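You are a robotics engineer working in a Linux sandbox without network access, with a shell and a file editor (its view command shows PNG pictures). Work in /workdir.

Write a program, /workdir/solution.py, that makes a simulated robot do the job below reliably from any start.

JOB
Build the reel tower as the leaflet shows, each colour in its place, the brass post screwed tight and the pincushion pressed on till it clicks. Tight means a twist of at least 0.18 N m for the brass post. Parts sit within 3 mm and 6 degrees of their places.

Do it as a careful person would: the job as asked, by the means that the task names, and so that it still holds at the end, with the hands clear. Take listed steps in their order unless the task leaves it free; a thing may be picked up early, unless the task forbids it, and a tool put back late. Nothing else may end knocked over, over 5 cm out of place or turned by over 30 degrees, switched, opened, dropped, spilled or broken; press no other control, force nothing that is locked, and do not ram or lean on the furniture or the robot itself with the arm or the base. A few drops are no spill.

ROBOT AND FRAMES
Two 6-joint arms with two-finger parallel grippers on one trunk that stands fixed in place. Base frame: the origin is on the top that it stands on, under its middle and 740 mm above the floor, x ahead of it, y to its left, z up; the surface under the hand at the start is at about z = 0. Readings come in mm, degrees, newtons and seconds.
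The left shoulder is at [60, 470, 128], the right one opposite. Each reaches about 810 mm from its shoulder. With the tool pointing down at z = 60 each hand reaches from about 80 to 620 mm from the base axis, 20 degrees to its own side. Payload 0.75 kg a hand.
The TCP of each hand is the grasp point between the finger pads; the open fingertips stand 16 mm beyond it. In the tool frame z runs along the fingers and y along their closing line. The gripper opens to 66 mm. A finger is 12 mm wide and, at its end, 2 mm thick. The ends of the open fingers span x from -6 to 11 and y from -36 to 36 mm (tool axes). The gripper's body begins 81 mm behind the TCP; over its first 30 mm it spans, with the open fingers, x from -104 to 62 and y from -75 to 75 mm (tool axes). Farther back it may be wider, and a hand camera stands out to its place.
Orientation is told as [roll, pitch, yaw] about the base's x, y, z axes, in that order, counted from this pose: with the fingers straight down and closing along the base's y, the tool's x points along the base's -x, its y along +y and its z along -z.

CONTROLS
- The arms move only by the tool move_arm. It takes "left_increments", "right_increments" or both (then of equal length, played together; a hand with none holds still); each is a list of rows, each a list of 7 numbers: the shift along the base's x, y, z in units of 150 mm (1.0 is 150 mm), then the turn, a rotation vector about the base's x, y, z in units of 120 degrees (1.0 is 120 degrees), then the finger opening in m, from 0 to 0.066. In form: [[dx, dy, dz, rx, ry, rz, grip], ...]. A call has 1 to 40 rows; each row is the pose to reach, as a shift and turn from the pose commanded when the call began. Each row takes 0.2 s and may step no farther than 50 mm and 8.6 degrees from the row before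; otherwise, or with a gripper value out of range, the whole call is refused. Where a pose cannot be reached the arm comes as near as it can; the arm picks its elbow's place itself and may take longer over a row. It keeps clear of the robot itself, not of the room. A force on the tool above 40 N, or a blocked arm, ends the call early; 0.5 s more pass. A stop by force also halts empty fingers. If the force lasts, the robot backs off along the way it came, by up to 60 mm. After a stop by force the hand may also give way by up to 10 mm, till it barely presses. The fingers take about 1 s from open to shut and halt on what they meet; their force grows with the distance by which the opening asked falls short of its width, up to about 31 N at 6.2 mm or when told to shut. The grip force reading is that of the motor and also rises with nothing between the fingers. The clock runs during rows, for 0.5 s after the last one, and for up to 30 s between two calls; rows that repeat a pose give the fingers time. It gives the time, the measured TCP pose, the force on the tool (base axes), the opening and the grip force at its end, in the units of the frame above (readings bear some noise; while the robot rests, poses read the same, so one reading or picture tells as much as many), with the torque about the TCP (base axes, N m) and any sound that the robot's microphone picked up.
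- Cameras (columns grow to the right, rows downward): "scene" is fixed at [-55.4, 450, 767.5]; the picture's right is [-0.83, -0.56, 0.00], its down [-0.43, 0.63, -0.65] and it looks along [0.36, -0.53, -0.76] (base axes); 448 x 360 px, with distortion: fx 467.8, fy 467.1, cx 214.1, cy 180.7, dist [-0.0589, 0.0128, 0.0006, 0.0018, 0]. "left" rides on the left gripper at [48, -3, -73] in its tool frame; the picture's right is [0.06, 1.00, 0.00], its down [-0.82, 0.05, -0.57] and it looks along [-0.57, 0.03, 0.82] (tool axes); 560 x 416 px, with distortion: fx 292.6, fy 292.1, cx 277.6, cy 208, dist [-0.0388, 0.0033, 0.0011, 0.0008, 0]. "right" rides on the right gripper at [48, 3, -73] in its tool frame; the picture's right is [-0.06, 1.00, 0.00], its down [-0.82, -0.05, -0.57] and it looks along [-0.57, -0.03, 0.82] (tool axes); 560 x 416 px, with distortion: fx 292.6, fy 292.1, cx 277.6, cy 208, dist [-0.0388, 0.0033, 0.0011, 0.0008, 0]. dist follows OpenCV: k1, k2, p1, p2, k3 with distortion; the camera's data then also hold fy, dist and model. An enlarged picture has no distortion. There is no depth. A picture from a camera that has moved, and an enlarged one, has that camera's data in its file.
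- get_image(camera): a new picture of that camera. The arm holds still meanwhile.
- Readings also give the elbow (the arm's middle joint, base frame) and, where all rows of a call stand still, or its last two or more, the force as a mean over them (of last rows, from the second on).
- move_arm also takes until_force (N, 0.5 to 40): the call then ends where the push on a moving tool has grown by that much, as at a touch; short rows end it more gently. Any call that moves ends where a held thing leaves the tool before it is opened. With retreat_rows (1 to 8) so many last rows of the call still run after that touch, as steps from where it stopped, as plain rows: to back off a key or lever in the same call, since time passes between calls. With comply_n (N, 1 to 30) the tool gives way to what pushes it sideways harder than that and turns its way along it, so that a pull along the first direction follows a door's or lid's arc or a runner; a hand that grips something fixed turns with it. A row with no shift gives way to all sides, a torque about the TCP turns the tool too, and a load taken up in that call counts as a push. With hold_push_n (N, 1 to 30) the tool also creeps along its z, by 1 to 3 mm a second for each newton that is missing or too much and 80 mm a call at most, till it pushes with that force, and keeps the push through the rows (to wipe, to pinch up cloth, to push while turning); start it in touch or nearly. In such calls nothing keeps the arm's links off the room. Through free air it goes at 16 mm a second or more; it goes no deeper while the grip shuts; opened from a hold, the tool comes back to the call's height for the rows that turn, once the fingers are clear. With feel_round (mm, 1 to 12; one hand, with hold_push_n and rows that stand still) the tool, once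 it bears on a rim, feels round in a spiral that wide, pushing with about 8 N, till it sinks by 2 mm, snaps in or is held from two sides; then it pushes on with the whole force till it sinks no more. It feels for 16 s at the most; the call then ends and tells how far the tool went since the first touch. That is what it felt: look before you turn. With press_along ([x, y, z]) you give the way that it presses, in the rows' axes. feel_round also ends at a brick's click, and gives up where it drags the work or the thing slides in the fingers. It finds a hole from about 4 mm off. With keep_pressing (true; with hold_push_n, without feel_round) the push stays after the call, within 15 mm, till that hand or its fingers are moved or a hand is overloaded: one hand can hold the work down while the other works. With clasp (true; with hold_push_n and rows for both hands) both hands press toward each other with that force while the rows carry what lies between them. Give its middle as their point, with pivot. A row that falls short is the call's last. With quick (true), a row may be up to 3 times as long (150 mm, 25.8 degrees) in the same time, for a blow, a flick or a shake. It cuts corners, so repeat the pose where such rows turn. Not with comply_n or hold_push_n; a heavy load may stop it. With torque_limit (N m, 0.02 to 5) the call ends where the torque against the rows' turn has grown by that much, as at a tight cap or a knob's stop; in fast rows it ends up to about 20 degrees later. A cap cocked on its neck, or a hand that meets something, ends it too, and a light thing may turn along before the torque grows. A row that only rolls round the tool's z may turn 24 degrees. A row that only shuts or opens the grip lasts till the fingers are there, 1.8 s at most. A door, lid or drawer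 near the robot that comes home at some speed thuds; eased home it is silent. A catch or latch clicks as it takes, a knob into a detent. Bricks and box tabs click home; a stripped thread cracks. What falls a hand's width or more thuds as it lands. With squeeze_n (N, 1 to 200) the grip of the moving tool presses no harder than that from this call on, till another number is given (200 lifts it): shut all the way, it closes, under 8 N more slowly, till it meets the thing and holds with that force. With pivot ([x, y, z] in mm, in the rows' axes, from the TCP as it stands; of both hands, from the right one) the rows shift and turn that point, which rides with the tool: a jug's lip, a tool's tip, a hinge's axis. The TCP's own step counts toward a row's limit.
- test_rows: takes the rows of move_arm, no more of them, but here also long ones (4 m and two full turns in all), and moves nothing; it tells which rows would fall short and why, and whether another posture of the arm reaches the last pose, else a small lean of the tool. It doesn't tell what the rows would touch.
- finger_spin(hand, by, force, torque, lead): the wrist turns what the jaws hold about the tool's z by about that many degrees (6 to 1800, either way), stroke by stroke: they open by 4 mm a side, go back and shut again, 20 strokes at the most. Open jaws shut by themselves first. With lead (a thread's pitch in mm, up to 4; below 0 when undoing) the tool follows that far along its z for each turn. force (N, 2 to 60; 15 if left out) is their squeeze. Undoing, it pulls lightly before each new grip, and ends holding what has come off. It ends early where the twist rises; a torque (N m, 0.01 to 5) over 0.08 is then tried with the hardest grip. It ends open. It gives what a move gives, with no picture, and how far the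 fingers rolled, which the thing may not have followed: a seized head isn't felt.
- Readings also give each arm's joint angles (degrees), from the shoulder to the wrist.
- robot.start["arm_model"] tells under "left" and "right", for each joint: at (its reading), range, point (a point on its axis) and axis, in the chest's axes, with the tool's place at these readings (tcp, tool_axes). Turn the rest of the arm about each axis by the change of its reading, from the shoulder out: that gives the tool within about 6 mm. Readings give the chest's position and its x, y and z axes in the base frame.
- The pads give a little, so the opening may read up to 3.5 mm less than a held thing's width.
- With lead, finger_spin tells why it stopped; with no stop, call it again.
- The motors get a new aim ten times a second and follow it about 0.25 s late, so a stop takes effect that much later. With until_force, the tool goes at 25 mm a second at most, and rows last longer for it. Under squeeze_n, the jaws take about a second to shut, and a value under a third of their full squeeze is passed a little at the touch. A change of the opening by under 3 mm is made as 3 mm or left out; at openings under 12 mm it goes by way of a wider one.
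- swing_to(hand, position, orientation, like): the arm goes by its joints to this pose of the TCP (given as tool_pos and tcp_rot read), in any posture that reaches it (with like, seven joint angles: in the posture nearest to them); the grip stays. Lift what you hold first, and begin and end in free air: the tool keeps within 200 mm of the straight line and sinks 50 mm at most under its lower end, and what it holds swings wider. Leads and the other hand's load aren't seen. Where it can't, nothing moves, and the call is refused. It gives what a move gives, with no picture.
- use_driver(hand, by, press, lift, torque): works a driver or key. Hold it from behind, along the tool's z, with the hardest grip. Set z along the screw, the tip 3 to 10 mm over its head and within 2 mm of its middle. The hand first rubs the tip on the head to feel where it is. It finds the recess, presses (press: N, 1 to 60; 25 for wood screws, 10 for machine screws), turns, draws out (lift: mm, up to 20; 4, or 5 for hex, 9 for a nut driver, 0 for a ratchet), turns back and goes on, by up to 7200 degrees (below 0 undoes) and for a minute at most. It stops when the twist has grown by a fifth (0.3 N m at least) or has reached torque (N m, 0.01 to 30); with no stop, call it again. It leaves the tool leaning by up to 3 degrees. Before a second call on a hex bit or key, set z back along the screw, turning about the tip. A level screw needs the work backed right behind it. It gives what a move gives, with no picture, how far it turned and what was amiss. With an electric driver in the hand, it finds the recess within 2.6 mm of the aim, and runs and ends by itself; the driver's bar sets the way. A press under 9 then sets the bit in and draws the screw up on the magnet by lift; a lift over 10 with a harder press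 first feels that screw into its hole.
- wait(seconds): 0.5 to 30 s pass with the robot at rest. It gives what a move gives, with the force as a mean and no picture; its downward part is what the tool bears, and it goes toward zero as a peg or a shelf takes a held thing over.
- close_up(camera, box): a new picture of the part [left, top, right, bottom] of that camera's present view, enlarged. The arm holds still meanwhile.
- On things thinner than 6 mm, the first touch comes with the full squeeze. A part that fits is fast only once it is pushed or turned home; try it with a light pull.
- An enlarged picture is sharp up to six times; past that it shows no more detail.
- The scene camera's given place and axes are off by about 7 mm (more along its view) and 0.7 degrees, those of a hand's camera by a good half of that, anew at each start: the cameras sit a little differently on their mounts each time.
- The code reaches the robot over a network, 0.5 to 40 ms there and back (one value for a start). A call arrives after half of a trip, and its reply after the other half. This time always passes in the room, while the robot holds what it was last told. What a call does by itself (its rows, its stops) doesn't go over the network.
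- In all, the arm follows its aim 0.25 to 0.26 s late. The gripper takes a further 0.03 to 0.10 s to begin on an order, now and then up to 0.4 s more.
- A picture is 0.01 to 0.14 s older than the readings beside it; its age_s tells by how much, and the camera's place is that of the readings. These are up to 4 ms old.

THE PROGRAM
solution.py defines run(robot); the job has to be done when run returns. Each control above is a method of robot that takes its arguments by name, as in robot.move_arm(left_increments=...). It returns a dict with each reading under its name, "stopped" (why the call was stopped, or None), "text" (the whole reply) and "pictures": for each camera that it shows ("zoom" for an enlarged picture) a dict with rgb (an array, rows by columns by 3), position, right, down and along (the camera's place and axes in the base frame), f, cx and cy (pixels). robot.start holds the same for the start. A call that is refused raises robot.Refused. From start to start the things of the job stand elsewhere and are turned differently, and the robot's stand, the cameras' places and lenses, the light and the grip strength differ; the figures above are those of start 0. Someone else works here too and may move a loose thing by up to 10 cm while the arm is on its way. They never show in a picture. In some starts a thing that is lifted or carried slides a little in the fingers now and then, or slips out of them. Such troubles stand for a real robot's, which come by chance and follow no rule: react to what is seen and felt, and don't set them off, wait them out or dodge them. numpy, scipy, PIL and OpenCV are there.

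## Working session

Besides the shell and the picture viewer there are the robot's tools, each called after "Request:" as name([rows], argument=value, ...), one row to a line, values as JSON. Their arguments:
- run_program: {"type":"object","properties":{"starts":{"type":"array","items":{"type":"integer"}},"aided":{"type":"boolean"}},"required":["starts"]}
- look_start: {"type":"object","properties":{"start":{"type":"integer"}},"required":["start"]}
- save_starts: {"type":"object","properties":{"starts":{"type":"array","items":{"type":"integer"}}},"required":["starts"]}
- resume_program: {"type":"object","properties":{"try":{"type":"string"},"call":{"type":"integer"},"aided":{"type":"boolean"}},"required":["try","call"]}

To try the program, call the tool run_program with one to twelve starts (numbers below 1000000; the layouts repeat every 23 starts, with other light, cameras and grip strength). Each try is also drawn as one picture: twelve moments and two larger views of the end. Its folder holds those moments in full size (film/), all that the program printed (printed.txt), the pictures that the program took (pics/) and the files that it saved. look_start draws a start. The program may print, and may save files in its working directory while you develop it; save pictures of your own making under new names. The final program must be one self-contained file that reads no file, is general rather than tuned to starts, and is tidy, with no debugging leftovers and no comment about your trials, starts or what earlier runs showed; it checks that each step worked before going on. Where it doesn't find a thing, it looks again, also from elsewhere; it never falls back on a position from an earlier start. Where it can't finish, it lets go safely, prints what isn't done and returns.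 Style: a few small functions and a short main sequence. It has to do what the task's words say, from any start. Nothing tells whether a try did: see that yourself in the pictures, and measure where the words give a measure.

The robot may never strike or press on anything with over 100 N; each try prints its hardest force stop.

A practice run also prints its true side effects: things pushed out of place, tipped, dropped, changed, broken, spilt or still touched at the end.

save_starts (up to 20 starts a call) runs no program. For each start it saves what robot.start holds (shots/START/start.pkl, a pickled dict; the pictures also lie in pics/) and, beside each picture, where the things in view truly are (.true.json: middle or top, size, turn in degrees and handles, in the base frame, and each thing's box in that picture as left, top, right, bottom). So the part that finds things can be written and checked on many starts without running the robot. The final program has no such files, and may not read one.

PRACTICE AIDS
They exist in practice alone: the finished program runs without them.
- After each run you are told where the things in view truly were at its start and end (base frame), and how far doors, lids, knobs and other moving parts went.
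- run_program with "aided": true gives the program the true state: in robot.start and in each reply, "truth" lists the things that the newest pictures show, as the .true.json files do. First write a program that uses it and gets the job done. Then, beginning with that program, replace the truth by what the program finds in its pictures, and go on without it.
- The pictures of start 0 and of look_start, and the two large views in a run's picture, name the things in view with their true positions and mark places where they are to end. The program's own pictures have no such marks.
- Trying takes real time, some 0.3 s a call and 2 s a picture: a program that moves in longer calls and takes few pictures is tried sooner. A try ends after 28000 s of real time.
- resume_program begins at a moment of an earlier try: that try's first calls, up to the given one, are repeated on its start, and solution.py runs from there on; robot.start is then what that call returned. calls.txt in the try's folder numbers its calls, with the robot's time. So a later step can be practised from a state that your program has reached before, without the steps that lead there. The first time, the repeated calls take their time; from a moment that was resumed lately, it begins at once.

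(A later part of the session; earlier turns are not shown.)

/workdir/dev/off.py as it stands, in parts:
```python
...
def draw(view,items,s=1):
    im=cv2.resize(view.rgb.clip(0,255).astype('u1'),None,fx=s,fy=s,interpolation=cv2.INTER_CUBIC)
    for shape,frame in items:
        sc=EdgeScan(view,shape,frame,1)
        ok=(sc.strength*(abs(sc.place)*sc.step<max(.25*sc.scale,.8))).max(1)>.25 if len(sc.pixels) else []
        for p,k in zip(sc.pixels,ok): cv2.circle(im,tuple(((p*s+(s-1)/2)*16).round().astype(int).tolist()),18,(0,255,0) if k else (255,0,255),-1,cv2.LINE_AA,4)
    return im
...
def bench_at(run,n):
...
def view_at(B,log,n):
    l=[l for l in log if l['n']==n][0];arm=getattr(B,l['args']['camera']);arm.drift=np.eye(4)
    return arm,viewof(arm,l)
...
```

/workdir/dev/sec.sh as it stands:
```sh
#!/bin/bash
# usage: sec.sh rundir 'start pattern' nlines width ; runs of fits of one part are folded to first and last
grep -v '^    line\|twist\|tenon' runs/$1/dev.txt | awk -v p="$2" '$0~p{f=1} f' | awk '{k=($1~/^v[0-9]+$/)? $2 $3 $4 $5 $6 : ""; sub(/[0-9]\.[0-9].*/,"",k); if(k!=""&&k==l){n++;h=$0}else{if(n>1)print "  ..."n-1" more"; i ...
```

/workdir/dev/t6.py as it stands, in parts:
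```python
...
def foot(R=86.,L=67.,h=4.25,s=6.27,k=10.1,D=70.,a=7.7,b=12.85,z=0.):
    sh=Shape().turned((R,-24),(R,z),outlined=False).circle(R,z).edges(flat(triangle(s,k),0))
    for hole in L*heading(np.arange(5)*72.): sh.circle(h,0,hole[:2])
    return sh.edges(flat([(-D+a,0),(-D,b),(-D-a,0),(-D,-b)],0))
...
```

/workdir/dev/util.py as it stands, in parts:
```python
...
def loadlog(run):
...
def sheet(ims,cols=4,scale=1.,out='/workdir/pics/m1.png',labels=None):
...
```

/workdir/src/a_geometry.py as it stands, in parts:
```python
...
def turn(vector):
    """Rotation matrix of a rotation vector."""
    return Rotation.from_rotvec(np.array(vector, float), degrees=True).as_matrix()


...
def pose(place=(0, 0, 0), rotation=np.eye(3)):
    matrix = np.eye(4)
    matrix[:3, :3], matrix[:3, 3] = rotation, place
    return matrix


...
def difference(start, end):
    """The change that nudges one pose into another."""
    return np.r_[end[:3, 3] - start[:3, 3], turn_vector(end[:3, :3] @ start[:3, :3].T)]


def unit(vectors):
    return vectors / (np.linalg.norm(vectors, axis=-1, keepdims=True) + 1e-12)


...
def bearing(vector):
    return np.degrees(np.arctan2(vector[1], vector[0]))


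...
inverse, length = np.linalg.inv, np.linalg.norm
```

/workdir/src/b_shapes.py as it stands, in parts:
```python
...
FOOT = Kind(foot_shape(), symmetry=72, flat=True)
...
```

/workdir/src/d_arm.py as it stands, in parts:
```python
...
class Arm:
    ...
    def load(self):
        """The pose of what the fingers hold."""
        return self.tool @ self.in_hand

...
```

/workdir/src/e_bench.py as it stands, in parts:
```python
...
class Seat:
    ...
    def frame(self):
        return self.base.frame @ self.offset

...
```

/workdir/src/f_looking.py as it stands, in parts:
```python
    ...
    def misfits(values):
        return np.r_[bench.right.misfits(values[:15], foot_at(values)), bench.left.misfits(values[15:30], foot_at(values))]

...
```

```bash
cd /workdir; cat > dev/t10.py <<'E'
exec(open('/workdir/dev/off.py').read())
import time
for s in sys.argv[1:]:
    B,_=bench_at('029_start'+s,0)
    for a in B.arms: a.drift=np.eye(4)
    fa=lambda v:pose([v[30],v[31],33],turn(v[32]*Z))
    mf=lambda v:np.r_[B.right.misfits(v[:15],fa(v)),B.left.misfits(v[15:30],fa(v))]
    x0=np.r_[B.right.errors,B.left.errors,B.foot.frame[:2,3],bearing(B.foot.frame[:3,0])]
    t=time.time();r=least_squares(mf,x0,loss='linear',max_nfev=30)
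    print(s,'cost0',round((mf(x0)**2).sum()/2,1),'->',round(r.cost,1),r.nfev,round(time.time()-t,1),'mount',x0[6:9],r.x[6:9],x0[21:24],r.x[21:24])
    for k,a in enumerate(B.arms):
        m=a.misfits(r.x[15*k:15*k+15],fa(r.x))[:6*len(a.sightings)].reshape(-1,6)*[.4,.4,.4,.12,.12,.12]
        print('  ',a.side,'pos',length(m[:,:3],axis=1).round(1),'rot',length(m[:,3:],axis=1).round(2))
E
OMP_NUM_THREADS=1 timeout 570 python3 dev/t10.py 48 49 50 54 56 58
```

```text
48 cost0 22.3 -> 22.1 5 0.3 mount [-3.14  1.99  3.21] [-3.19  2.05  3.12] [1.77 0.8  0.14] [1.75 0.82 0.18]
   right pos [1.  0.2 0.4 0.4 0.3 0.6 0.4 0.8] rot [0.2  0.06 0.15 0.08 0.09 0.28 0.16 0.11]
   left pos [0.3 0.3 0.4 0.2 0.4 0.4 0.2] rot [0.12 0.06 0.17 0.04 0.1  0.13 0.07]
49 cost0 80.8 -> 76.6 4 0.2 mount [ 6.22  0.08 -7.88] [ 6.17  0.24 -8.02] [ 0.22  3.01 -5.26] [ 0.31  2.99 -5.38]
   right pos [0.6 0.6 0.5 0.8 0.4 0.1 0.4 0.9] rot [0.25 0.05 0.06 0.32 0.15 0.17 0.07 0.11]
   left pos [1.1 2.1 1.2 2.5 0.7 0.6 1. ] rot [0.09 0.14 0.14 0.13 0.13 0.14 0.06]
50 cost0 88.0 -> 75.1 4 0.2 mount [-3.63  1.32  2.25] [-3.68  1.41  2.12] [ 5.24 -1.61 -1.65] [ 5.57 -1.61 -1.76]
   right pos [0.4 0.5 1.1 1.  0.3 0.3 0.6 0.2] rot [0.28 0.1  0.17 0.34 0.18 0.22 0.02 0.1 ]
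   left pos [1.2 1.6 1.6 1.5 1.9 1.  1.1] rot [0.06 0.08 0.11 0.21 0.04 0.06 0.13]
54 cost0 80.4 -> 76.5 4 0.2 mount [-1.51 -1.02  1.28] [-1.44 -0.99  1.23] [ 3.49  1.76 -5.78] [ 3.69  1.76 -5.86]
   right pos [0.8 1.3 0.6 0.6 0.7 0.5 1.2 0.7] rot [0.3  0.24 0.08 0.07 0.06 0.1  0.09 0.07]
   left pos [1.5 2.  1.8 0.2 1.7 0.7 0.6] rot [0.06 0.2  0.15 0.08 0.18 0.14 0.2 ]
56 cost0 73.2 -> 67.7 4 0.2 mount [-1.48  0.16  9.37] [-1.57  0.27  9.14] [-2.95 -2.3   3.32] [-2.86 -2.35  3.18]
   right pos [0.7 0.4 0.2 0.8 1.  0.4 2.5 0.9] rot [0.3  0.08 0.04 0.2  0.04 0.11 0.12 0.21]
   left pos [0.8 1.  1.4 1.3 0.6 1.  0.5] rot [0.09 0.1  0.11 0.03 0.06 0.12 0.08]
58 cost0 78.2 -> 72.0 4 0.2 mount [-2.04  3.44 -0.7 ] [-2.14  3.66 -0.86] [ 5.35  0.83 -3.74] [ 5.48  0.92 -4.  ]
   right pos [1.5 0.5 0.7 0.2 0.4 0.4 1.1 0.8] rot [0.49 0.11 0.08 0.11 0.11 0.16 0.3  0.2 ]
   left pos [0.8 1.8 1.7 0.8 0.8 0.7 1.1] rot [0.06 0.13 0.16 0.04 0.17 0.11 0.16]
```

```bash
cd /workdir; cat > dev/t11.py <<'E'
exec(open('/workdir/dev/off.py').read())
run='029_start'+sys.argv[1];B,_=bench_at(run,0);log=loadlog(run);F=B.foot.frame
ls=[l for l in log if l['name'] in('close_up','get_image')][:15]
ims=[]
sg=B.right.sightings+B.left.sightings
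for l,(q,T) in list(zip(ls,sg)):
    if l['n']>0:
        arm,v=view_at(B,log,l['n']);S=v.frame@T
        d=difference(F,S);print(l['n'],arm.side,l['name'],d,round(d[:3]@unit(F[:3,3]-v.eye),1))
        if len(ims)<6 and arm.side==sys.argv[2]: ims.append(draw(v,[(FOOT.shape,S)]))
sheet(ims,3,.95)
E
OMP_NUM_THREADS=1 timeout 570 python3 dev/t11.py 49 left
```

```text
5 right get_image [-0.3   0.05  0.48 -0.2   0.04  0.11] -0.5
7 right close_up [-0.24 -0.33 -0.21 -0.04  0.01  0.01] -0.0
9 right close_up [-0.15 -0.4  -0.09  0.03 -0.08  0.02] 0.0
11 right close_up [ 0.31  0.03 -0.69 -0.01 -0.37 -0.07] 0.7
13 right close_up [ 0.06 -0.01  0.31  0.02 -0.14  0.  ] -0.3
15 right close_up [ 0.04 -0.01 -0.05 -0.2  -0.03 -0.  ] 0.0
17 right close_up [-0.09  0.15 -0.29 -0.04 -0.01 -0.04] 0.3
19 right close_up [ 0.23  0.28  0.99  0.07 -0.07 -0.02] -0.4
22 left get_image [-0.79  0.39  0.62  0.05  0.07  0.  ] -0.9
24 left close_up [ 0.21 -0.69  1.82 -0.   -0.08 -0.1 ] -1.2
27 left close_up [ 0.15  0.18 -1.69 -0.   -0.05  0.05] 1.7
30 left close_up [-0.48  0.29 -2.75  0.11  0.04  0.04] 2.0
33 left close_up [-0.25 -0.39 -0.62  0.06 -0.01 -0.  ] 0.7
36 left close_up [-0.07 -0.36 -0.04 -0.06 -0.04 -0.09] 0.1
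38 left close_up [ 0.29  0.33  0.69 -0.03 -0.03  0.1 ] -0.6
```

View /workdir/pics/m1.png

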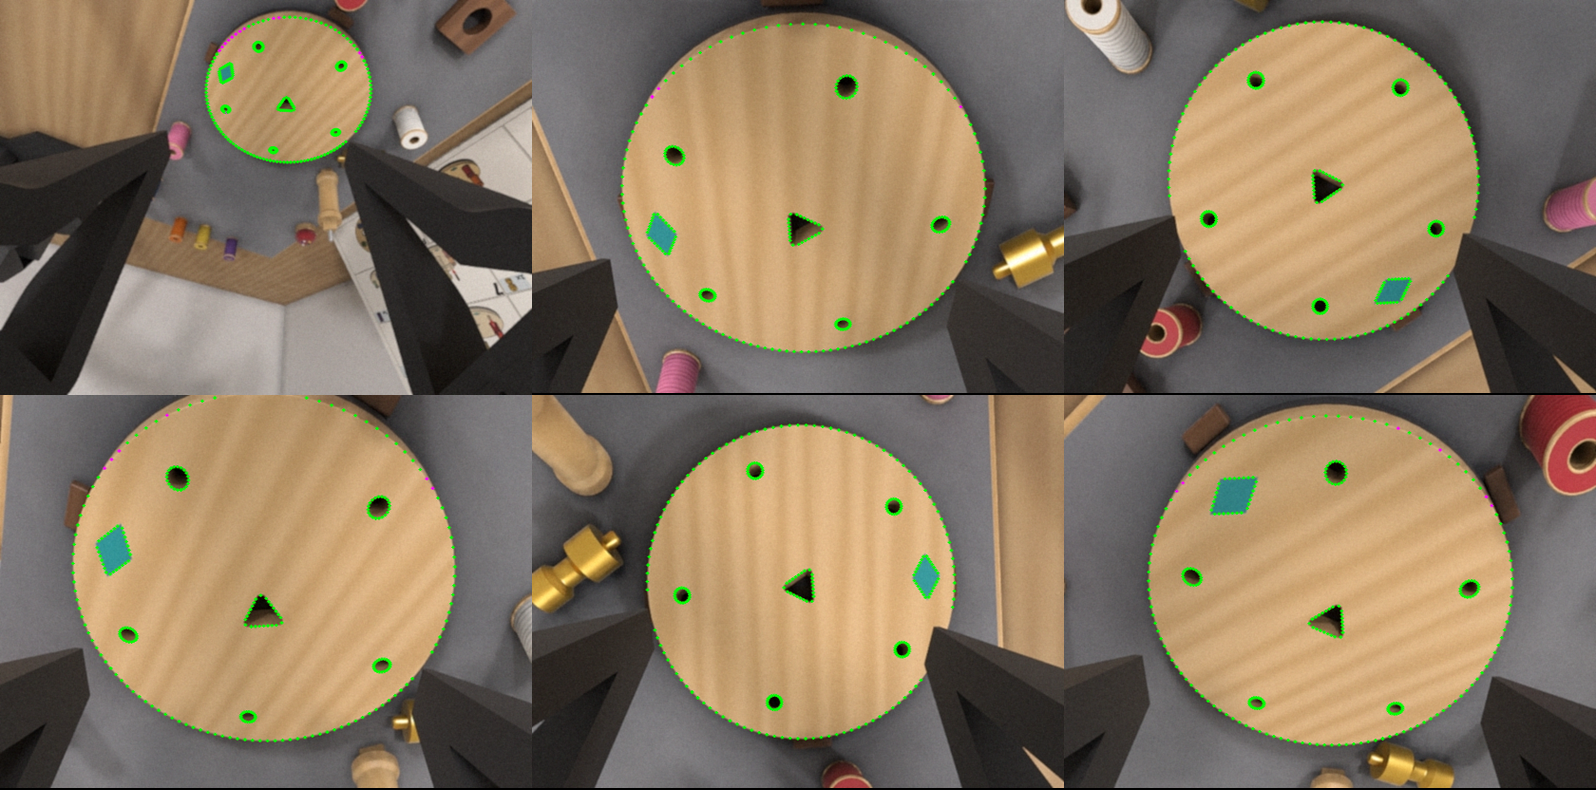

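```bash
cd /workdir; cat > dev/t12.py <<'E'
exec(open('/workdir/dev/off.py').read())
import glob
for d in sorted(glob.glob('runs/027_*'))+sorted(glob.glob('runs/029_*')):
    run=d.split('/')[-1];B,_=bench_at(run,0);log=pickle.load(open(d+'/log.pkl','rb'))
    ages=[p.get('age_s') for l in log if l['name'] in('get_image','close_up') for p in l['res']['pictures'].values()]
    for a in B.arms: a.drift=np.eye(4)
    c=[(a.misfits(a.errors,B.foot.frame)**2).sum()/2 for a in B.arms]
    print(run,np.round(c),'age',np.percentile([a for a in ages if a is not None] or [-1],[0,25,50,75,100]).round(3))
l=[l for l in log if l['name']=='close_up'][0];print({k:(v if k!='pictures' else {a:list(b) for a,b in v.items()}) for k,v in l['res'].items()})
E
OMP_NUM_THREADS=1 timeout 570 python3 dev/t12.py | cut -c1-700
```

```text
027_start21 [32. 17.] age [0.01 0.02 0.03 0.04 0.05]
027_start23 [36. 12.] age [0.02 0.03 0.04 0.04 0.05]
027_start24 [15. 21.] age [0.02 0.03 0.04 0.05 0.06]
027_start25 [56. 15.] age [0.02 0.03 0.04 0.04 0.05]
027_start28 [42. 12.] age [0.02 0.03 0.03 0.04 0.05]
027_start30 [13.  9.] age [0.02 0.03 0.04 0.04 0.05]
027_start32 [33.  6.] age [0.06 0.07 0.08 0.09 0.1 ]
027_start34 [24.  7.] age [0.02 0.03 0.04 0.05 0.06]
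027_start36 [22. 10.] age [0.01 0.02 0.03 0.04 0.05]
027_start37 [72. 24.] age [0.07 0.08 0.09 0.1  0.1 ]
027_start39 [22.  6.] age [0.02 0.03 0.04 0.05 0.06]
027_start45 [17. 27.] age [0.02 0.03 0.04 0.05 0.06]
029_start48 [16.  6.] age [0.02 0.03 0.03 0.04 0.05]
029_start49 [23. 58.] age [0.1  0.11 0.12 0.12 0.13]
029_start50 [23. 65.] age [0.1  0.11 0.12 0.12 0.13]
029_start52 [19.  6.] age [0.02 0.03 0.03 0.04 0.05]
029_start54 [27. 54.] age [0.08 0.09 0.09 0.1  0.11]
029_start56 [44. 30.] age [0.11 0.12 0.12 0.13 0.14]
029_start58 [36. 42.] age [0.08 0.09 0.1  0.1  0.11]
029_start61 [19.  8.] age [0.06 0.07 0.08 0.08 0.09]
029_start63 [12.  5.] age [0.01 0.03 0.04 0.04 0.05]
029_start64 [11. 32.] age [0.08 0.09 0.1  0.11 0.12]
029_start65 [10.  5.] age [0.02 0.03 0.04 0.05 0.06]
029_start66 [20. 41.] age [0.09 0.1  0.11 0.12 0.13]
{'stopped': None, '1.98 times; it has an f, cx and cy of its own': '', 'text': '1.98 times; it has an f, cx and cy of its own', 'pictures': {'zoom': ['position', 'right', 'down', 'along', 'f', 'cx', 'cy', 'age_s']}}
```

```bash
cd /workdir; dev/sec.sh 029_start63 '== column try 0' 95 150
```

```text
== column try 0 # 321 t 425.6 cpu 48
 v105,v106 inspect column 0.50 [-0.5 0.4 0.3 0.1 -0.1 -0.1]
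 plan column 2.6 right 12 [50. 48. 40. -1. 79. 5.] [52. 9. 101. 9. 59. -44.] at [455. -12. 69.] [-0.01 -0.01 1. ]
 v107 column 0.75 [0.8 0.4 -1.3 -0.2 0.2 3.5]
 gripped # 328 F [-0.4 -0.5 4.0] w 25.9 33.2 
 v108 foot 0.99 [0.1 0.4 0 -0.1 0 0.1]
 v109 column 0.68 [0.7 0.3 -0.9 -0.6 -0.4 2.6]
 push 0 sunk 0.2 off [0.1 0.4 -0.2] # 335 F [-2.2 -2.8 8.9] w 25.9 33.3 
 push 7 sunk 0.1 off [0.1 0.5 -0.1] # 336 F [-1.6 -2.7 5.8] w 25.9 32.8 
 v 110
 v111 foot 0.99 [0.1 -0.2 0. 0 0. 0. ]
 v112 column 0.66 [-0.3 -1.2 -0.1 -0.9 0.2 -0.3]
 push 0 sunk 0.2 off [-0.5 0.1 -0.2] # 347 F [-2.2 -3.5 8.5] w 25.9 33.2 
 push 7 sunk 0.1 off [-0.5 0.2 -0.1] # 348 F [-0.2 -0.9 3.9] w 25.9 33.4 
 v 113
 v114 foot 0.99 [-0.1 0 -0.3 0 0. 0 ]
 v115 column 0.67 [-0.1 -0.4 0.1 -0.2 0. 1.2]
 push 0 sunk 0.1 off [-0.2 0.3 -0.1] # 356 F [-3.1 -3.8 8.3] w 25.9 33.5 
 push 7 sunk -0.0 off [-0.3 0.4 0. ] # 357 F [0.7 -0.9 6.5] w 25.9 33.3 
 v 116
 v117 foot 0.99 [0.1 0 0.3 0 0. 0. ]
 v118 column 0.64 [-0.1 -0.5 0 -0.4 0.1 -0.7]
 push 0 sunk 0.3 off [-0.6 0.2 -0.3] # 365 F [-3.6 -4.5 7.6] w 25.9 33.3 
 push 7 sunk 0.3 off [-0.6 0.3 -0.3] # 366 F [-2.6 -1.1 5.0] w 25.9 32.5 
 v 119
 v120 foot 0.99 [0.1 0.3 0.1 0 0 0 ]
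 v121 column 0.67 [-0.1 -0.3 0.1 -0.2 0. -0.6]
 push 0 sunk 1.9 off [0.4 -0.2 -1.9] # 379 F [-2.6 -3.0 5.7] w 25.9 32.5 
 push 7 sunk 2.0 off [0.3 -0.1 -2. ] # 380 F [0.0 0.3 6.5] w 25.9 32.7 
 v 122
 v123 foot 0.99 [-0.2 0. -0.1 0. 0 0. ]
 v124 column 0.64 [0.1 0.4 0. 0.3 -0.1 0.3]
 push 0 sunk 0.4 off [-0.6 -0.3 -0.4] # 391 F [-2.9 -3.1 8.0] w 25.9 33.6 
 push 7 sunk 0.4 off [-0.5 -0.2 -0.4] # 392 F [-1.2 -1.9 7.0] w 25.9 32.8 
 v 125
TROUBLE the column does not go in
 v126 column 0.70 [-1.1 0.4 0.3 0.2 0.5 -0.8]
 home 2 left 0.1 # 401 F [0.0 0.1 6.9] w 25.9 32.6 
== column try 1 # 404 t 521.1 cpu 79
 v127,v128 inspect column 0.52 [-0.8 0.9 103.6 132.3 121.7 0.3]
 plan column inf
 plan column inf
TROUBLE no hand can get at the column
== column try 2 # 407 t 523.5 cpu 84
 found column 0.36 [361. -411. 67.] [0 0 1.]
 v129,v130 inspect column 0.51 [0.5 0.2 0.9 -0.1 -0.2 42.5]
 v131,v132 inspect column 0.48 [0.2 0 0.1 0. 0. -0.7]
 plan column 0.4 right 0 [11. -4. 120. 1. 63. 13.] [56. 16. 92. 1. 72. -22.] at [362. -411. 68.] [0 0 1.]
 v133 column 0.78 [0.1 0.2 -1.5 0 0.2 -0.1]
 gripped # 421 F [-0.6 -0.3 5.8] w 27.4 33.1 
 v134 foot 1.00 [0.3 0.3 -0.2 0 0. 0.1]
 v135 column 0.63 [-0.1 0. -0.4 -0.2 0.3 2.1]
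 push 0 sunk 4.5 off [-0.1 -0.4 -4.5] # 428 F [-0.6 -0.3 1.2] w 27.4 33.0 
 home 0 left 0.3 # 429 F [4.9 6.6 0.1] w 27.4 33.5 
 v136 column 0.65 [0.1 0.2 0 0.1 -0.1 -0.6]
 v137 column 0.76 [-0.5 -0.4 0.8 0.1 -0.1 -1.5]
== tier try 0 # 435 t 561.2 cpu 95
 v138,v139 inspect tier 0.85 [-1. 1.3 -0.2 0.3 0.1 -0.4]
 plan tier 12.8 left 24 [23. 9. 124. 29. 32. -58.] [69. 36. 58. -4. 62. 12.] at [413. 240. 15.] [0. 0 1.]
 v140 tier 0.99 [-0.8 -0.7 -0.3 -0.1 0. -0.1]
 gripped # 443 F [-3.1 1.7 2.7] w 29.2 33.3 
TROUBLE the left arm was stopped: stopped in row 3 (left hand): the held thing left the tool; the commanded pose is now the measured one
== tier try 1 # 449 t 581.0 cpu 95
 found tier 0.73 [413. 243. 15.] [0. 0. 1.]
 v141,v142 inspect tier 0.84 [0.4 -0.1 -0.4 0.5 -0.2 0.1]
 plan tier 13.8 left 24 [48. 26. 97. -25. 67. 122.] [69. 36. 58. -4. 62. 12.] at [413. 243. 15.] [0. 0 1.]
 v143 tier 0.99 [0.3 -0.4 0.3 -0.2 0.3 0 ]
 gripped # 461 F [-0.7 -0.2 4.1] w 29.6 33.6 
 v144 foot 0.96 [0.5 0. -0.4 0. 0 0. ]
 v145 tier 0.89 [-0.2 0.1 0.1 0 0. 0.1]
 v146 column 0.76 [0.2 0.5 0 0. 0.1 0 ]
 push 0 sunk 9.3 off [-0.1 0.6 -9.3] # 471 F [-2.9 8.3 -3.1] w 29.6 33.1 
 home 0 left 1.5 # 472 F [5.0 -10.3 -0.1] w 29.6 33.2 
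 v147 tier 0.92 [0. -0.1 0.1 -0.2 -0.1 0 ]
 v148 tier 0.90 [-0.3 -0.3 -0.2 -0.1 0 0.2]
== brass post try 0 # 478 t 614.7 cpu 98
 v149,v150 inspect brass post 0.65 [-0.6 0.3 0.5 -0.3 0.5 -0.1]
 plan brass post 39.0 right 90 [45. 47. 54. 0. 74. 7.] [33. -2. 134. 1. 48. -147.] at [457. -80. 21.] [0.83 0.55 0.06]
 v151 brass post 0.88 [0.3 -0.7 1.1 0.1 -0.2 -0.1]
 gripped # 491 F [4.3 4.3 7.3] w 24.4 32.8 
 v152 brass post 0.87 [-0.5 0. -0.2 -0.1 -0.7 -0.2]
 home 2 left -0.4 # 498 F [-3.0 -1.5 1.9] w 24.4 32.6 
== brass post try 1 # 501 t 650.0 cpu 108
 v153,v154 inspect brass post 0.38 [2. 5.7 -4.2 0.1 3.6 -0.5]
 plan brass post 24.5 right 44 [61. -5. 154. -77. 38. -51.] [81. 3. 135. -37. 72. 140.] at [305. -315. 20.] [-1. 0.07 0.06]
 v155 brass post 0.80 [-0.4 -0.5 0.5 0. 0.3 0.5]
 gripped # 512 F [-1.1 -1.9 0.6] w 25.2 32.9 
 v156 brass post 0.77 [0.6 -2.7 -1. -2.3 -2.8 1. ]
 home 2 left -0.3 # 519 F [-2.0 0.3 7.1] w 25.2 33.1 
== brass post try 2 # 522 t 681.6 cpu 111
 v157,v158 inspect brass post 0.51 [-1.5 0 -1.8 0 0.1 0. ]
 plan brass post 0.2 right 0 [50. -12. 139. 1. 52. -5.] [56. 13. 85. 1. 82. -6.] at [212. -290. 37.] [0. 0. 1.]
 v159 brass post 0.88 [0 0.1 0.8 0. -0.1 0 ]
 gripped # 531 F [-0.2 1.0 9.2] w 25.2 33.5 
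 v160 tier 0.84 [0 0. -0.3 0 -0.1 0. ]
```

```bash
cd /workdir && ls && wc -l src/*.py && cat build.sh && cat src/d_arm.py
```

```text
__pycache__
bak
build.sh
dev
m.py
montage.py
pics
runs
shots
solution.py
src
start0
   96 src/a_geometry.py
  309 src/b_shapes.py
  157 src/c_camera.py
  156 src/c_search.py
  295 src/d_arm.py
  250 src/e_bench.py
  235 src/f_looking.py
  229 src/g_handling.py
  194 src/h_main.py
 1921 total
#!/bin/bash
# usage: build.sh extra.py...   (development build)
cat src/[a-y]_*.py dev/rec.py "$@" > solution.py
python3 -m py_compile solution.py


# ------------------------------------------------------------------ arms

UPPER_ARM, FOREARM, HAND = np.array([60., 0, 300]), 300., 200.
JOINT_LOW = np.array([-100, -40, 14, -168, 12, -168])  # an upper arm that leans back farther can meet the wall
JOINT_HIGH = np.array([120, 66, 170, 168, 122, 168])
PARKED = np.array([0., -20, 80, 0, 110, 0])
FOLDED = 130.  # the bend of the elbow from which the hand comes near the arm's base
WIDE_OPEN = 66.


class Arm:
    """One arm: its kinematics, the errors of its readings and camera, and its moves."""

    def __init__(self, robot, side):
        self.robot, self.side, self.sign = robot, side, 1 if side == "right" else -1
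        start = robot.start
        self.shoulder = np.add(start["arm_model"][side]["point"][1], start["chest position"])
        self.errors = np.zeros(15)  # joint offsets, camera mount shift and turn, shoulder shift
        self.drift = np.eye(4)      # what is left of them at the present posture
        self.sightings = []
        # How each joint gives, in degrees: sag for each N m of load, friction, friction for each N m
        self.give = np.array([[0, .14, .1, .55, .4, 0], [.15, .1, .42, .22, .28, .2], [0, .1, 0, 0, 0, 0]]).T
        self.doubt = np.eye(3) * (.4 * self.give[:, None] + .01) ** 2
        self.lens, self.grey = start["pictures"][side], None
        self.opening = WIDE_OPEN
        self.take_readings(start, np.array(start[side + "_joint angles"])[[0, 1, 3, 4, 5, 6]])
        camera = inverse(self.read_pose) @ self.given_camera(start["pictures"][side])
        self.given_mount = pose([47.7, 2.9 * self.sign, -72.6], camera[:3, :3])
        self.offsets = [self.read_pose[:3, :3] @ (camera - self.given_mount)[:3, 3]]
        self.aim = None
        self.held, self.in_hand, self.span = None, None, 0
        self.heard = ""

    # Kinematics

    def chain(self, joints):
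        """The tool's pose, and each joint's axis and place, for true joint angles."""
        rotation, place, axes_, places = np.eye(3), self.shoulder, [], []
        links = [(self.sign * Z, 0 * X), (Y, UPPER_ARM), (Y, FOREARM * X),
                 (self.sign * X, 0 * X), (Y, 0 * X), (self.sign * X, HAND * X)]
        for (axis, link), angle in zip(links, joints - np.array([0, 0, 90, 0, 0, 0])):
            axes_.append(rotation @ axis)
            places.append(place)
            rotation = rotation @ cv2.Rodrigues(axis * np.radians(angle))[0]
            place = place + rotation @ link
        return pose(place, rotation[:, ::-1] * [-1, 1, 1]), np.array(axes_), np.array(places)

    def unchain(self, tool):
        """Joint angles that give this pose, elbow up, or None."""
        wrist = tool[:3, 3] - HAND * tool[:3, 2] - self.shoulder
        span, upper = length(wrist), length(UPPER_ARM)
        if not 60 < span < upper + FOREARM - .1:
            return None
        at_shoulder = np.degrees(np.arccos((span ** 2 + upper ** 2 - FOREARM ** 2) / (2 * span * upper)))
        at_elbow = np.degrees(np.arccos((upper ** 2 + FOREARM ** 2 - span ** 2) / (2 * upper * FOREARM)))
        crank = angle_between(UPPER_ARM, Z)
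        lift, bend = angle_between(wrist, Z) - at_shoulder - crank, 180 + crank - at_elbow
        forearm = turn(bearing(wrist) * Z) @ turn((lift + bend - 90) * Y)
        rest = forearm.T @ (tool[:3, 2::-1] * [1, 1, -1])
        twist, roll = np.degrees(np.arctan2([rest[1, 0], rest[0, 1]], [-rest[2, 0], rest[0, 2]]))
        return np.array([self.sign * bearing(wrist), lift, bend,
                         self.sign * twist, angle_between(rest[:, 0], X), self.sign * roll])

    def tool_at(self, joints, errors=None):
        """The true pose of the tool at these readings of the joints."""
        errors = self.errors if errors is None else errors
        return self.drift @ shifted(self.chain(joints + errors[:6])[0], errors[12:])

    def joints_for(self, tool):
        """The readings at which the tool truly has this pose, or None where it is out of reach."""
        joints = self.unchain(shifted(inverse(self.drift) @ tool, -self.errors[12:]))
        if joints is not None:
            joints = joints - self.errors[:6]
            return joints if ((joints > JOINT_LOW) & (joints < JOINT_HIGH)).all() else None

    def mount(self, errors=None):
        return nudged(self.given_mount, (self.errors if errors is None else errors)[6:12])

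    @property
    def tool(self):
        return self.tool_at(self.joints)

    @property
    def load(self):
        """The pose of what the fingers hold."""
        return self.tool @ self.in_hand

    @property
    def holding(self):
        return self.held is not None and abs(self.width - self.span + 1.5) < 6 and self.width > 2.5

    @property
    def rolled(self):
        return self.sign * self.joints[5]

    @property
    def parked(self):
        return abs(self.joints - PARKED).max() < 5

    def causes(self, joints, direction, push=0):
        """What makes each joint give, when it moves in this direction and the tool pushes down so hard."""
        tool, axes_, places = self.chain(joints)
        weights = [(7.8, places[1:3].mean(0), 1), (6.9, places[2:4].mean(0), 2), (8.8, moved(tool, [-10, 0, -110]), 5),
                   ((self.held.kind.weight if self.held else 0) - push, moved(tool, 10 * Z), 5)]
        load = sum(np.einsum("ij,ij->i", np.cross(middle - places, -Z), axes_) * (np.arange(6) <= last) * weight
                   for weight, middle, last in weights) / 1000
        return np.c_[load, -direction, -direction * abs(load)]

    def aim_for(self, joints, direction=np.zeros(6), push=0):
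        return self.chain(joints - (self.causes(joints, direction, push) * self.give).sum(1))[0]

    def learn_give(self, joints, direction):
        """Learns from how far a free move has ended off these joint readings."""
        for k, causes in enumerate(self.causes(joints, direction)):
            if abs(direction[k]) > .99 and abs(self.joints[k] - joints[k]) < 1.5:
                gain = self.doubt[k] @ causes / (causes @ self.doubt[k] @ causes + .3 ** 2)
                self.give[k] += gain * (self.joints[k] - joints[k])
                self.doubt[k] -= np.outer(gain, causes @ self.doubt[k])

    # Readings and pictures

    def take_readings(self, reply, near):
        """Keeps a reply, and works out the joint angles more finely than they are told."""
        self.reply = reply
        self.width = reply[self.side + "_grip_width"]
        angles = Rotation.from_euler("xyz", reply[self.side + "_tcp_rot"], degrees=True)
        self.take_pose(pose(reply[self.side + "_tool_pos"], angles.as_matrix() @ TOOL_DOWN), near)

    def take_pose(self, read_pose, near):
        self.read_pose, joints = read_pose, self.unchain(read_pose)
        self.joints = joints if joints is not None and abs(joints - near).max() < 2 else near

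    def call(self, control, **arguments):
        try:
            reply = getattr(self.robot, control)(**arguments)
        except self.robot.Refused as refusal:
            self.aim = None
            raise Trouble(f"the {self.side} arm refused: {refusal}") from refusal
        self.heard += str(reply.get("heard") or "")
        self.take_readings(reply, np.array(reply[self.side + "_joint angles"])[[0, 1, 3, 4, 5, 6]])
        return reply

    @staticmethod
    def given_camera(picture):
        rotation = Rotation.from_matrix(np.column_stack([picture[k] for k in ("right", "down", "along")]))
        return pose(picture["position"], rotation.as_matrix())

    def box_around(self, points):
        """The part of the picture that holds these points, or None if that is most of it."""
        view = View(self.lens, self.tool @ self.mount())
        pixels = view.project(points).clip(0, view.size - 1)
        half = view.size / 2 * np.clip(((np.ptp(pixels, axis=0) + 16) / view.size).max(), 1 / 6, 1)
        middle = ((pixels.min(0) + pixels.max(0)) / 2).clip(half, view.size - half)
        return np.r_[middle - half, middle + half].round().astype(int).tolist() if half[0] < .45 * view.size[0] else None

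    def look(self, points=None):
        """A picture of the hand's camera: the whole view, or an enlarged part that holds these points."""
        box = None if points is None else self.box_around(points)
        reply = self.robot.close_up(camera=self.side, box=box) if box else self.robot.get_image(camera=self.side)
        return self.view_of(reply["pictures"]["zoom" if box else self.side])

    def view_of(self, picture):
        """A picture tells the tool's pose more finely than a reply does, but for a steady offset."""
        told = self.given_camera(picture) @ inverse(self.given_mount)
        self.offsets.append(told[:3, 3] - self.reply[self.side + "_tool_pos"])
        self.take_pose(shifted(told, -np.median(self.offsets, 0)), self.joints)
        return View(picture, self.tool @ self.mount(), [(fingers(self.width + 1.3, 1.3), self.tool)], self.grey)

    def misfits(self, errors, foot):
        """How badly these errors of the arm and this pose of the foot explain its sightings."""
        mount = self.mount(errors)
        gaps = [difference(foot, self.tool_at(joints, errors) @ mount @ seen) / [.4, .4, .4, .12, .12, .12]
                for joints, seen in self.sightings]
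        return np.r_[np.ravel(gaps), errors / [1, .7, .7, 3, 3, 3, 4, 4, 6, .4, .4, .4, 3, 3, 1]]

    # Moves

    def restate_aim(self):
        """Gives the arm a known aim where it stands, as rows count from the last aim."""
        self.aim = self.aim_for(self.joints)
        angles = Rotation.from_matrix(self.aim[:3, :3] @ TOOL_DOWN).as_euler("xyz", degrees=True)
        self.call("swing_to", hand=self.side, position=self.aim[:3, 3].tolist(), orientation=angles.tolist(),
                  like=self.reply[self.side + "_joint angles"])

    def rows(self, changes):
        return {self.side + "_increments": [[*(change[:3] / 150), *(change[3:] / 120), self.opening / 1000] for change in changes]}

    def admits(self, tool):
        """Whether the robot, which has its own rule for keeping clear of its base, lets the hand take this pose."""
        joints = self.joints_for(tool)
        if joints[2] > FOLDED:
            unfolded = joints - 40 * np.eye(6)[2]
            path = [*np.linspace(self.joints, unfolded, 20), *np.linspace(unfolded, joints, 10)]
            changes = [difference(self.read_pose if self.aim is None else self.aim, self.chain(step)[0]) for step in path]
            with contextlib.suppress(self.robot.Refused):
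                return f"{len(path)} (row" not in self.robot.test_rows(**self.rows(changes))["text"]
        return True

    def send(self, changes, **options):
        """One call of rows, each a change from the present aim."""
        reply = self.call("move_arm", **self.rows(changes), **options)
        short = "out of reach" in reply["text"]
        self.aim = None if reply["stopped"] or short or self.aim is None else nudged(self.aim, changes[-1])
        if short:
            raise Trouble(f"the {self.side} hand falls short")
        return reply

    def follow(self, path, push=None):
        """Goes through joint readings, aiming off for sag and friction; `push` (N) is for moves that touch."""
        if self.aim is None:
            self.restate_aim()
        aims, last = [self.aim], self.joints
        for joints in path:
            direction, last = np.tanh((joints - last) / .05), joints
            change = difference(aims[-1], self.aim_for(joints, direction, push or 0))
            count = int(max(length(change[:3]) / 45, length(change[3:]) / 8.2)) + 1
            aims += [nudged(aims[-1], change * k / count) for k in range(1, count + 1)]
        for first in range(1, len(aims), 20):
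            reply = self.send([difference(self.aim, aim) for aim in aims[first:first + 20]])
            if reply["stopped"]:
                raise Trouble(f"the {self.side} arm was stopped: {reply['stopped']}")
        if push is None:
            self.learn_give(last, direction)
            self.aim = self.aim if abs(self.joints - last).max() < 3 else None
        note("follow", self, last, direction, push)  # dev

    def joint_path(self, start, end):
        change = difference(self.chain(start)[0], self.chain(end)[0])
        count = int(np.ceil(max(length(change[:3]) / 34, length(change[3:]) / 6.5, abs(end - start).max() / 6.5) - .001))
        return [start + (end - start) * k / count for k in range(1, count + 1)]

    def line_path(self, start, end, step=15):
        """Joint readings along a straight line of the tool, or None where it leaves the reach."""
        change = difference(start, end)
        count = int(max(length(change[:3]) / step, length(change[3:]) / 5)) + 1
        path = [self.joints_for(nudged(start, change * k / count)) for k in range(1, count + 1)]
        if all(joints is not None for joints in path) and abs(np.diff(path, axis=0)).max(initial=0) < 40:
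            return path

    def glide(self, tool, step=12, within=None, push=None):
        """Takes the tool straight to a pose, and corrects till it is within so many millimetres."""
        path = self.line_path(self.tool, tool, step)
        if path is None:
            raise Trouble(f"the {self.side} hand cannot reach there")
        self.follow(path, push)
        for _ in range(4 if within else 0):
            if length(self.tool[:3, 3] - tool[:3, 3]) > within:
                self.follow(path[-1:], push)

    def levers(self, point):
        """How a point that rides with the tool moves for a degree of each joint."""
        _, axes_, places = self.chain(self.joints + self.errors[:6])
        return np.cross(np.radians(axes_), point - places)

    def line_up(self, mouth, gap, within):
        """Brings the load's lower end to where lowering the shoulder alone takes it to the mouth.

        Only the wrist is used, as joints at rest are held exactly by their friction.
        """
        for _ in range(10):
            tip = self.load[:3, 3]
            levers = self.levers(tip)
            down = levers[1] / -levers[1, 2]
            slant = levers[3:5] + levers[3:5, 2:] * down
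            miss = (mouth - tip - (tip - mouth)[2] * down)[:2]
            note("line_up", miss, (tip - mouth)[2])  # dev
            if length(miss) < within:
                break
            change = np.zeros(6)
            change[3:5] = np.linalg.solve(slant[:, :2].T, miss).clip(-1.5, 1.5)
            change[3:5] *= abs(change[3:5]) * length(slant, axis=1) > .5 * within
            height = (tip + change @ levers - mouth)[2]
            change[1] = (gap - height) / levers[1, 2] * (not .5 * gap < height < 2 * gap)
            self.follow([self.joints + change])

    def lower_shoulder(self, depth, push):
        """Lowers the tool by the shoulder alone."""
        change = np.eye(6)[1] * depth / -self.levers(self.tool[:3, 3])[1, 2]
        self.follow([self.joints + change * k / 3 for k in (1, 2, 3)], push)

    def roll(self, angle, step, sink=0, **options):
        """Turns the hand alone about its axis, clockwise from behind, while it aims so far down."""
        if self.aim is None:
            self.restate_aim()
        count = int(np.ceil(abs(angle) / step))
        return self.send([np.r_[-sink * min(k / 4, 1) * Z, self.aim[:3, 2] * angle * k / count] for k in range(1, count + 1)], **options)

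    def relax(self):
        self.follow([self.joints], push=0)

    def grip(self, opening, squeeze=200):
        self.opening = float(np.clip(opening, 0, WIDE_OPEN))
        self.send([np.zeros(6)], squeeze_n=squeeze)
```

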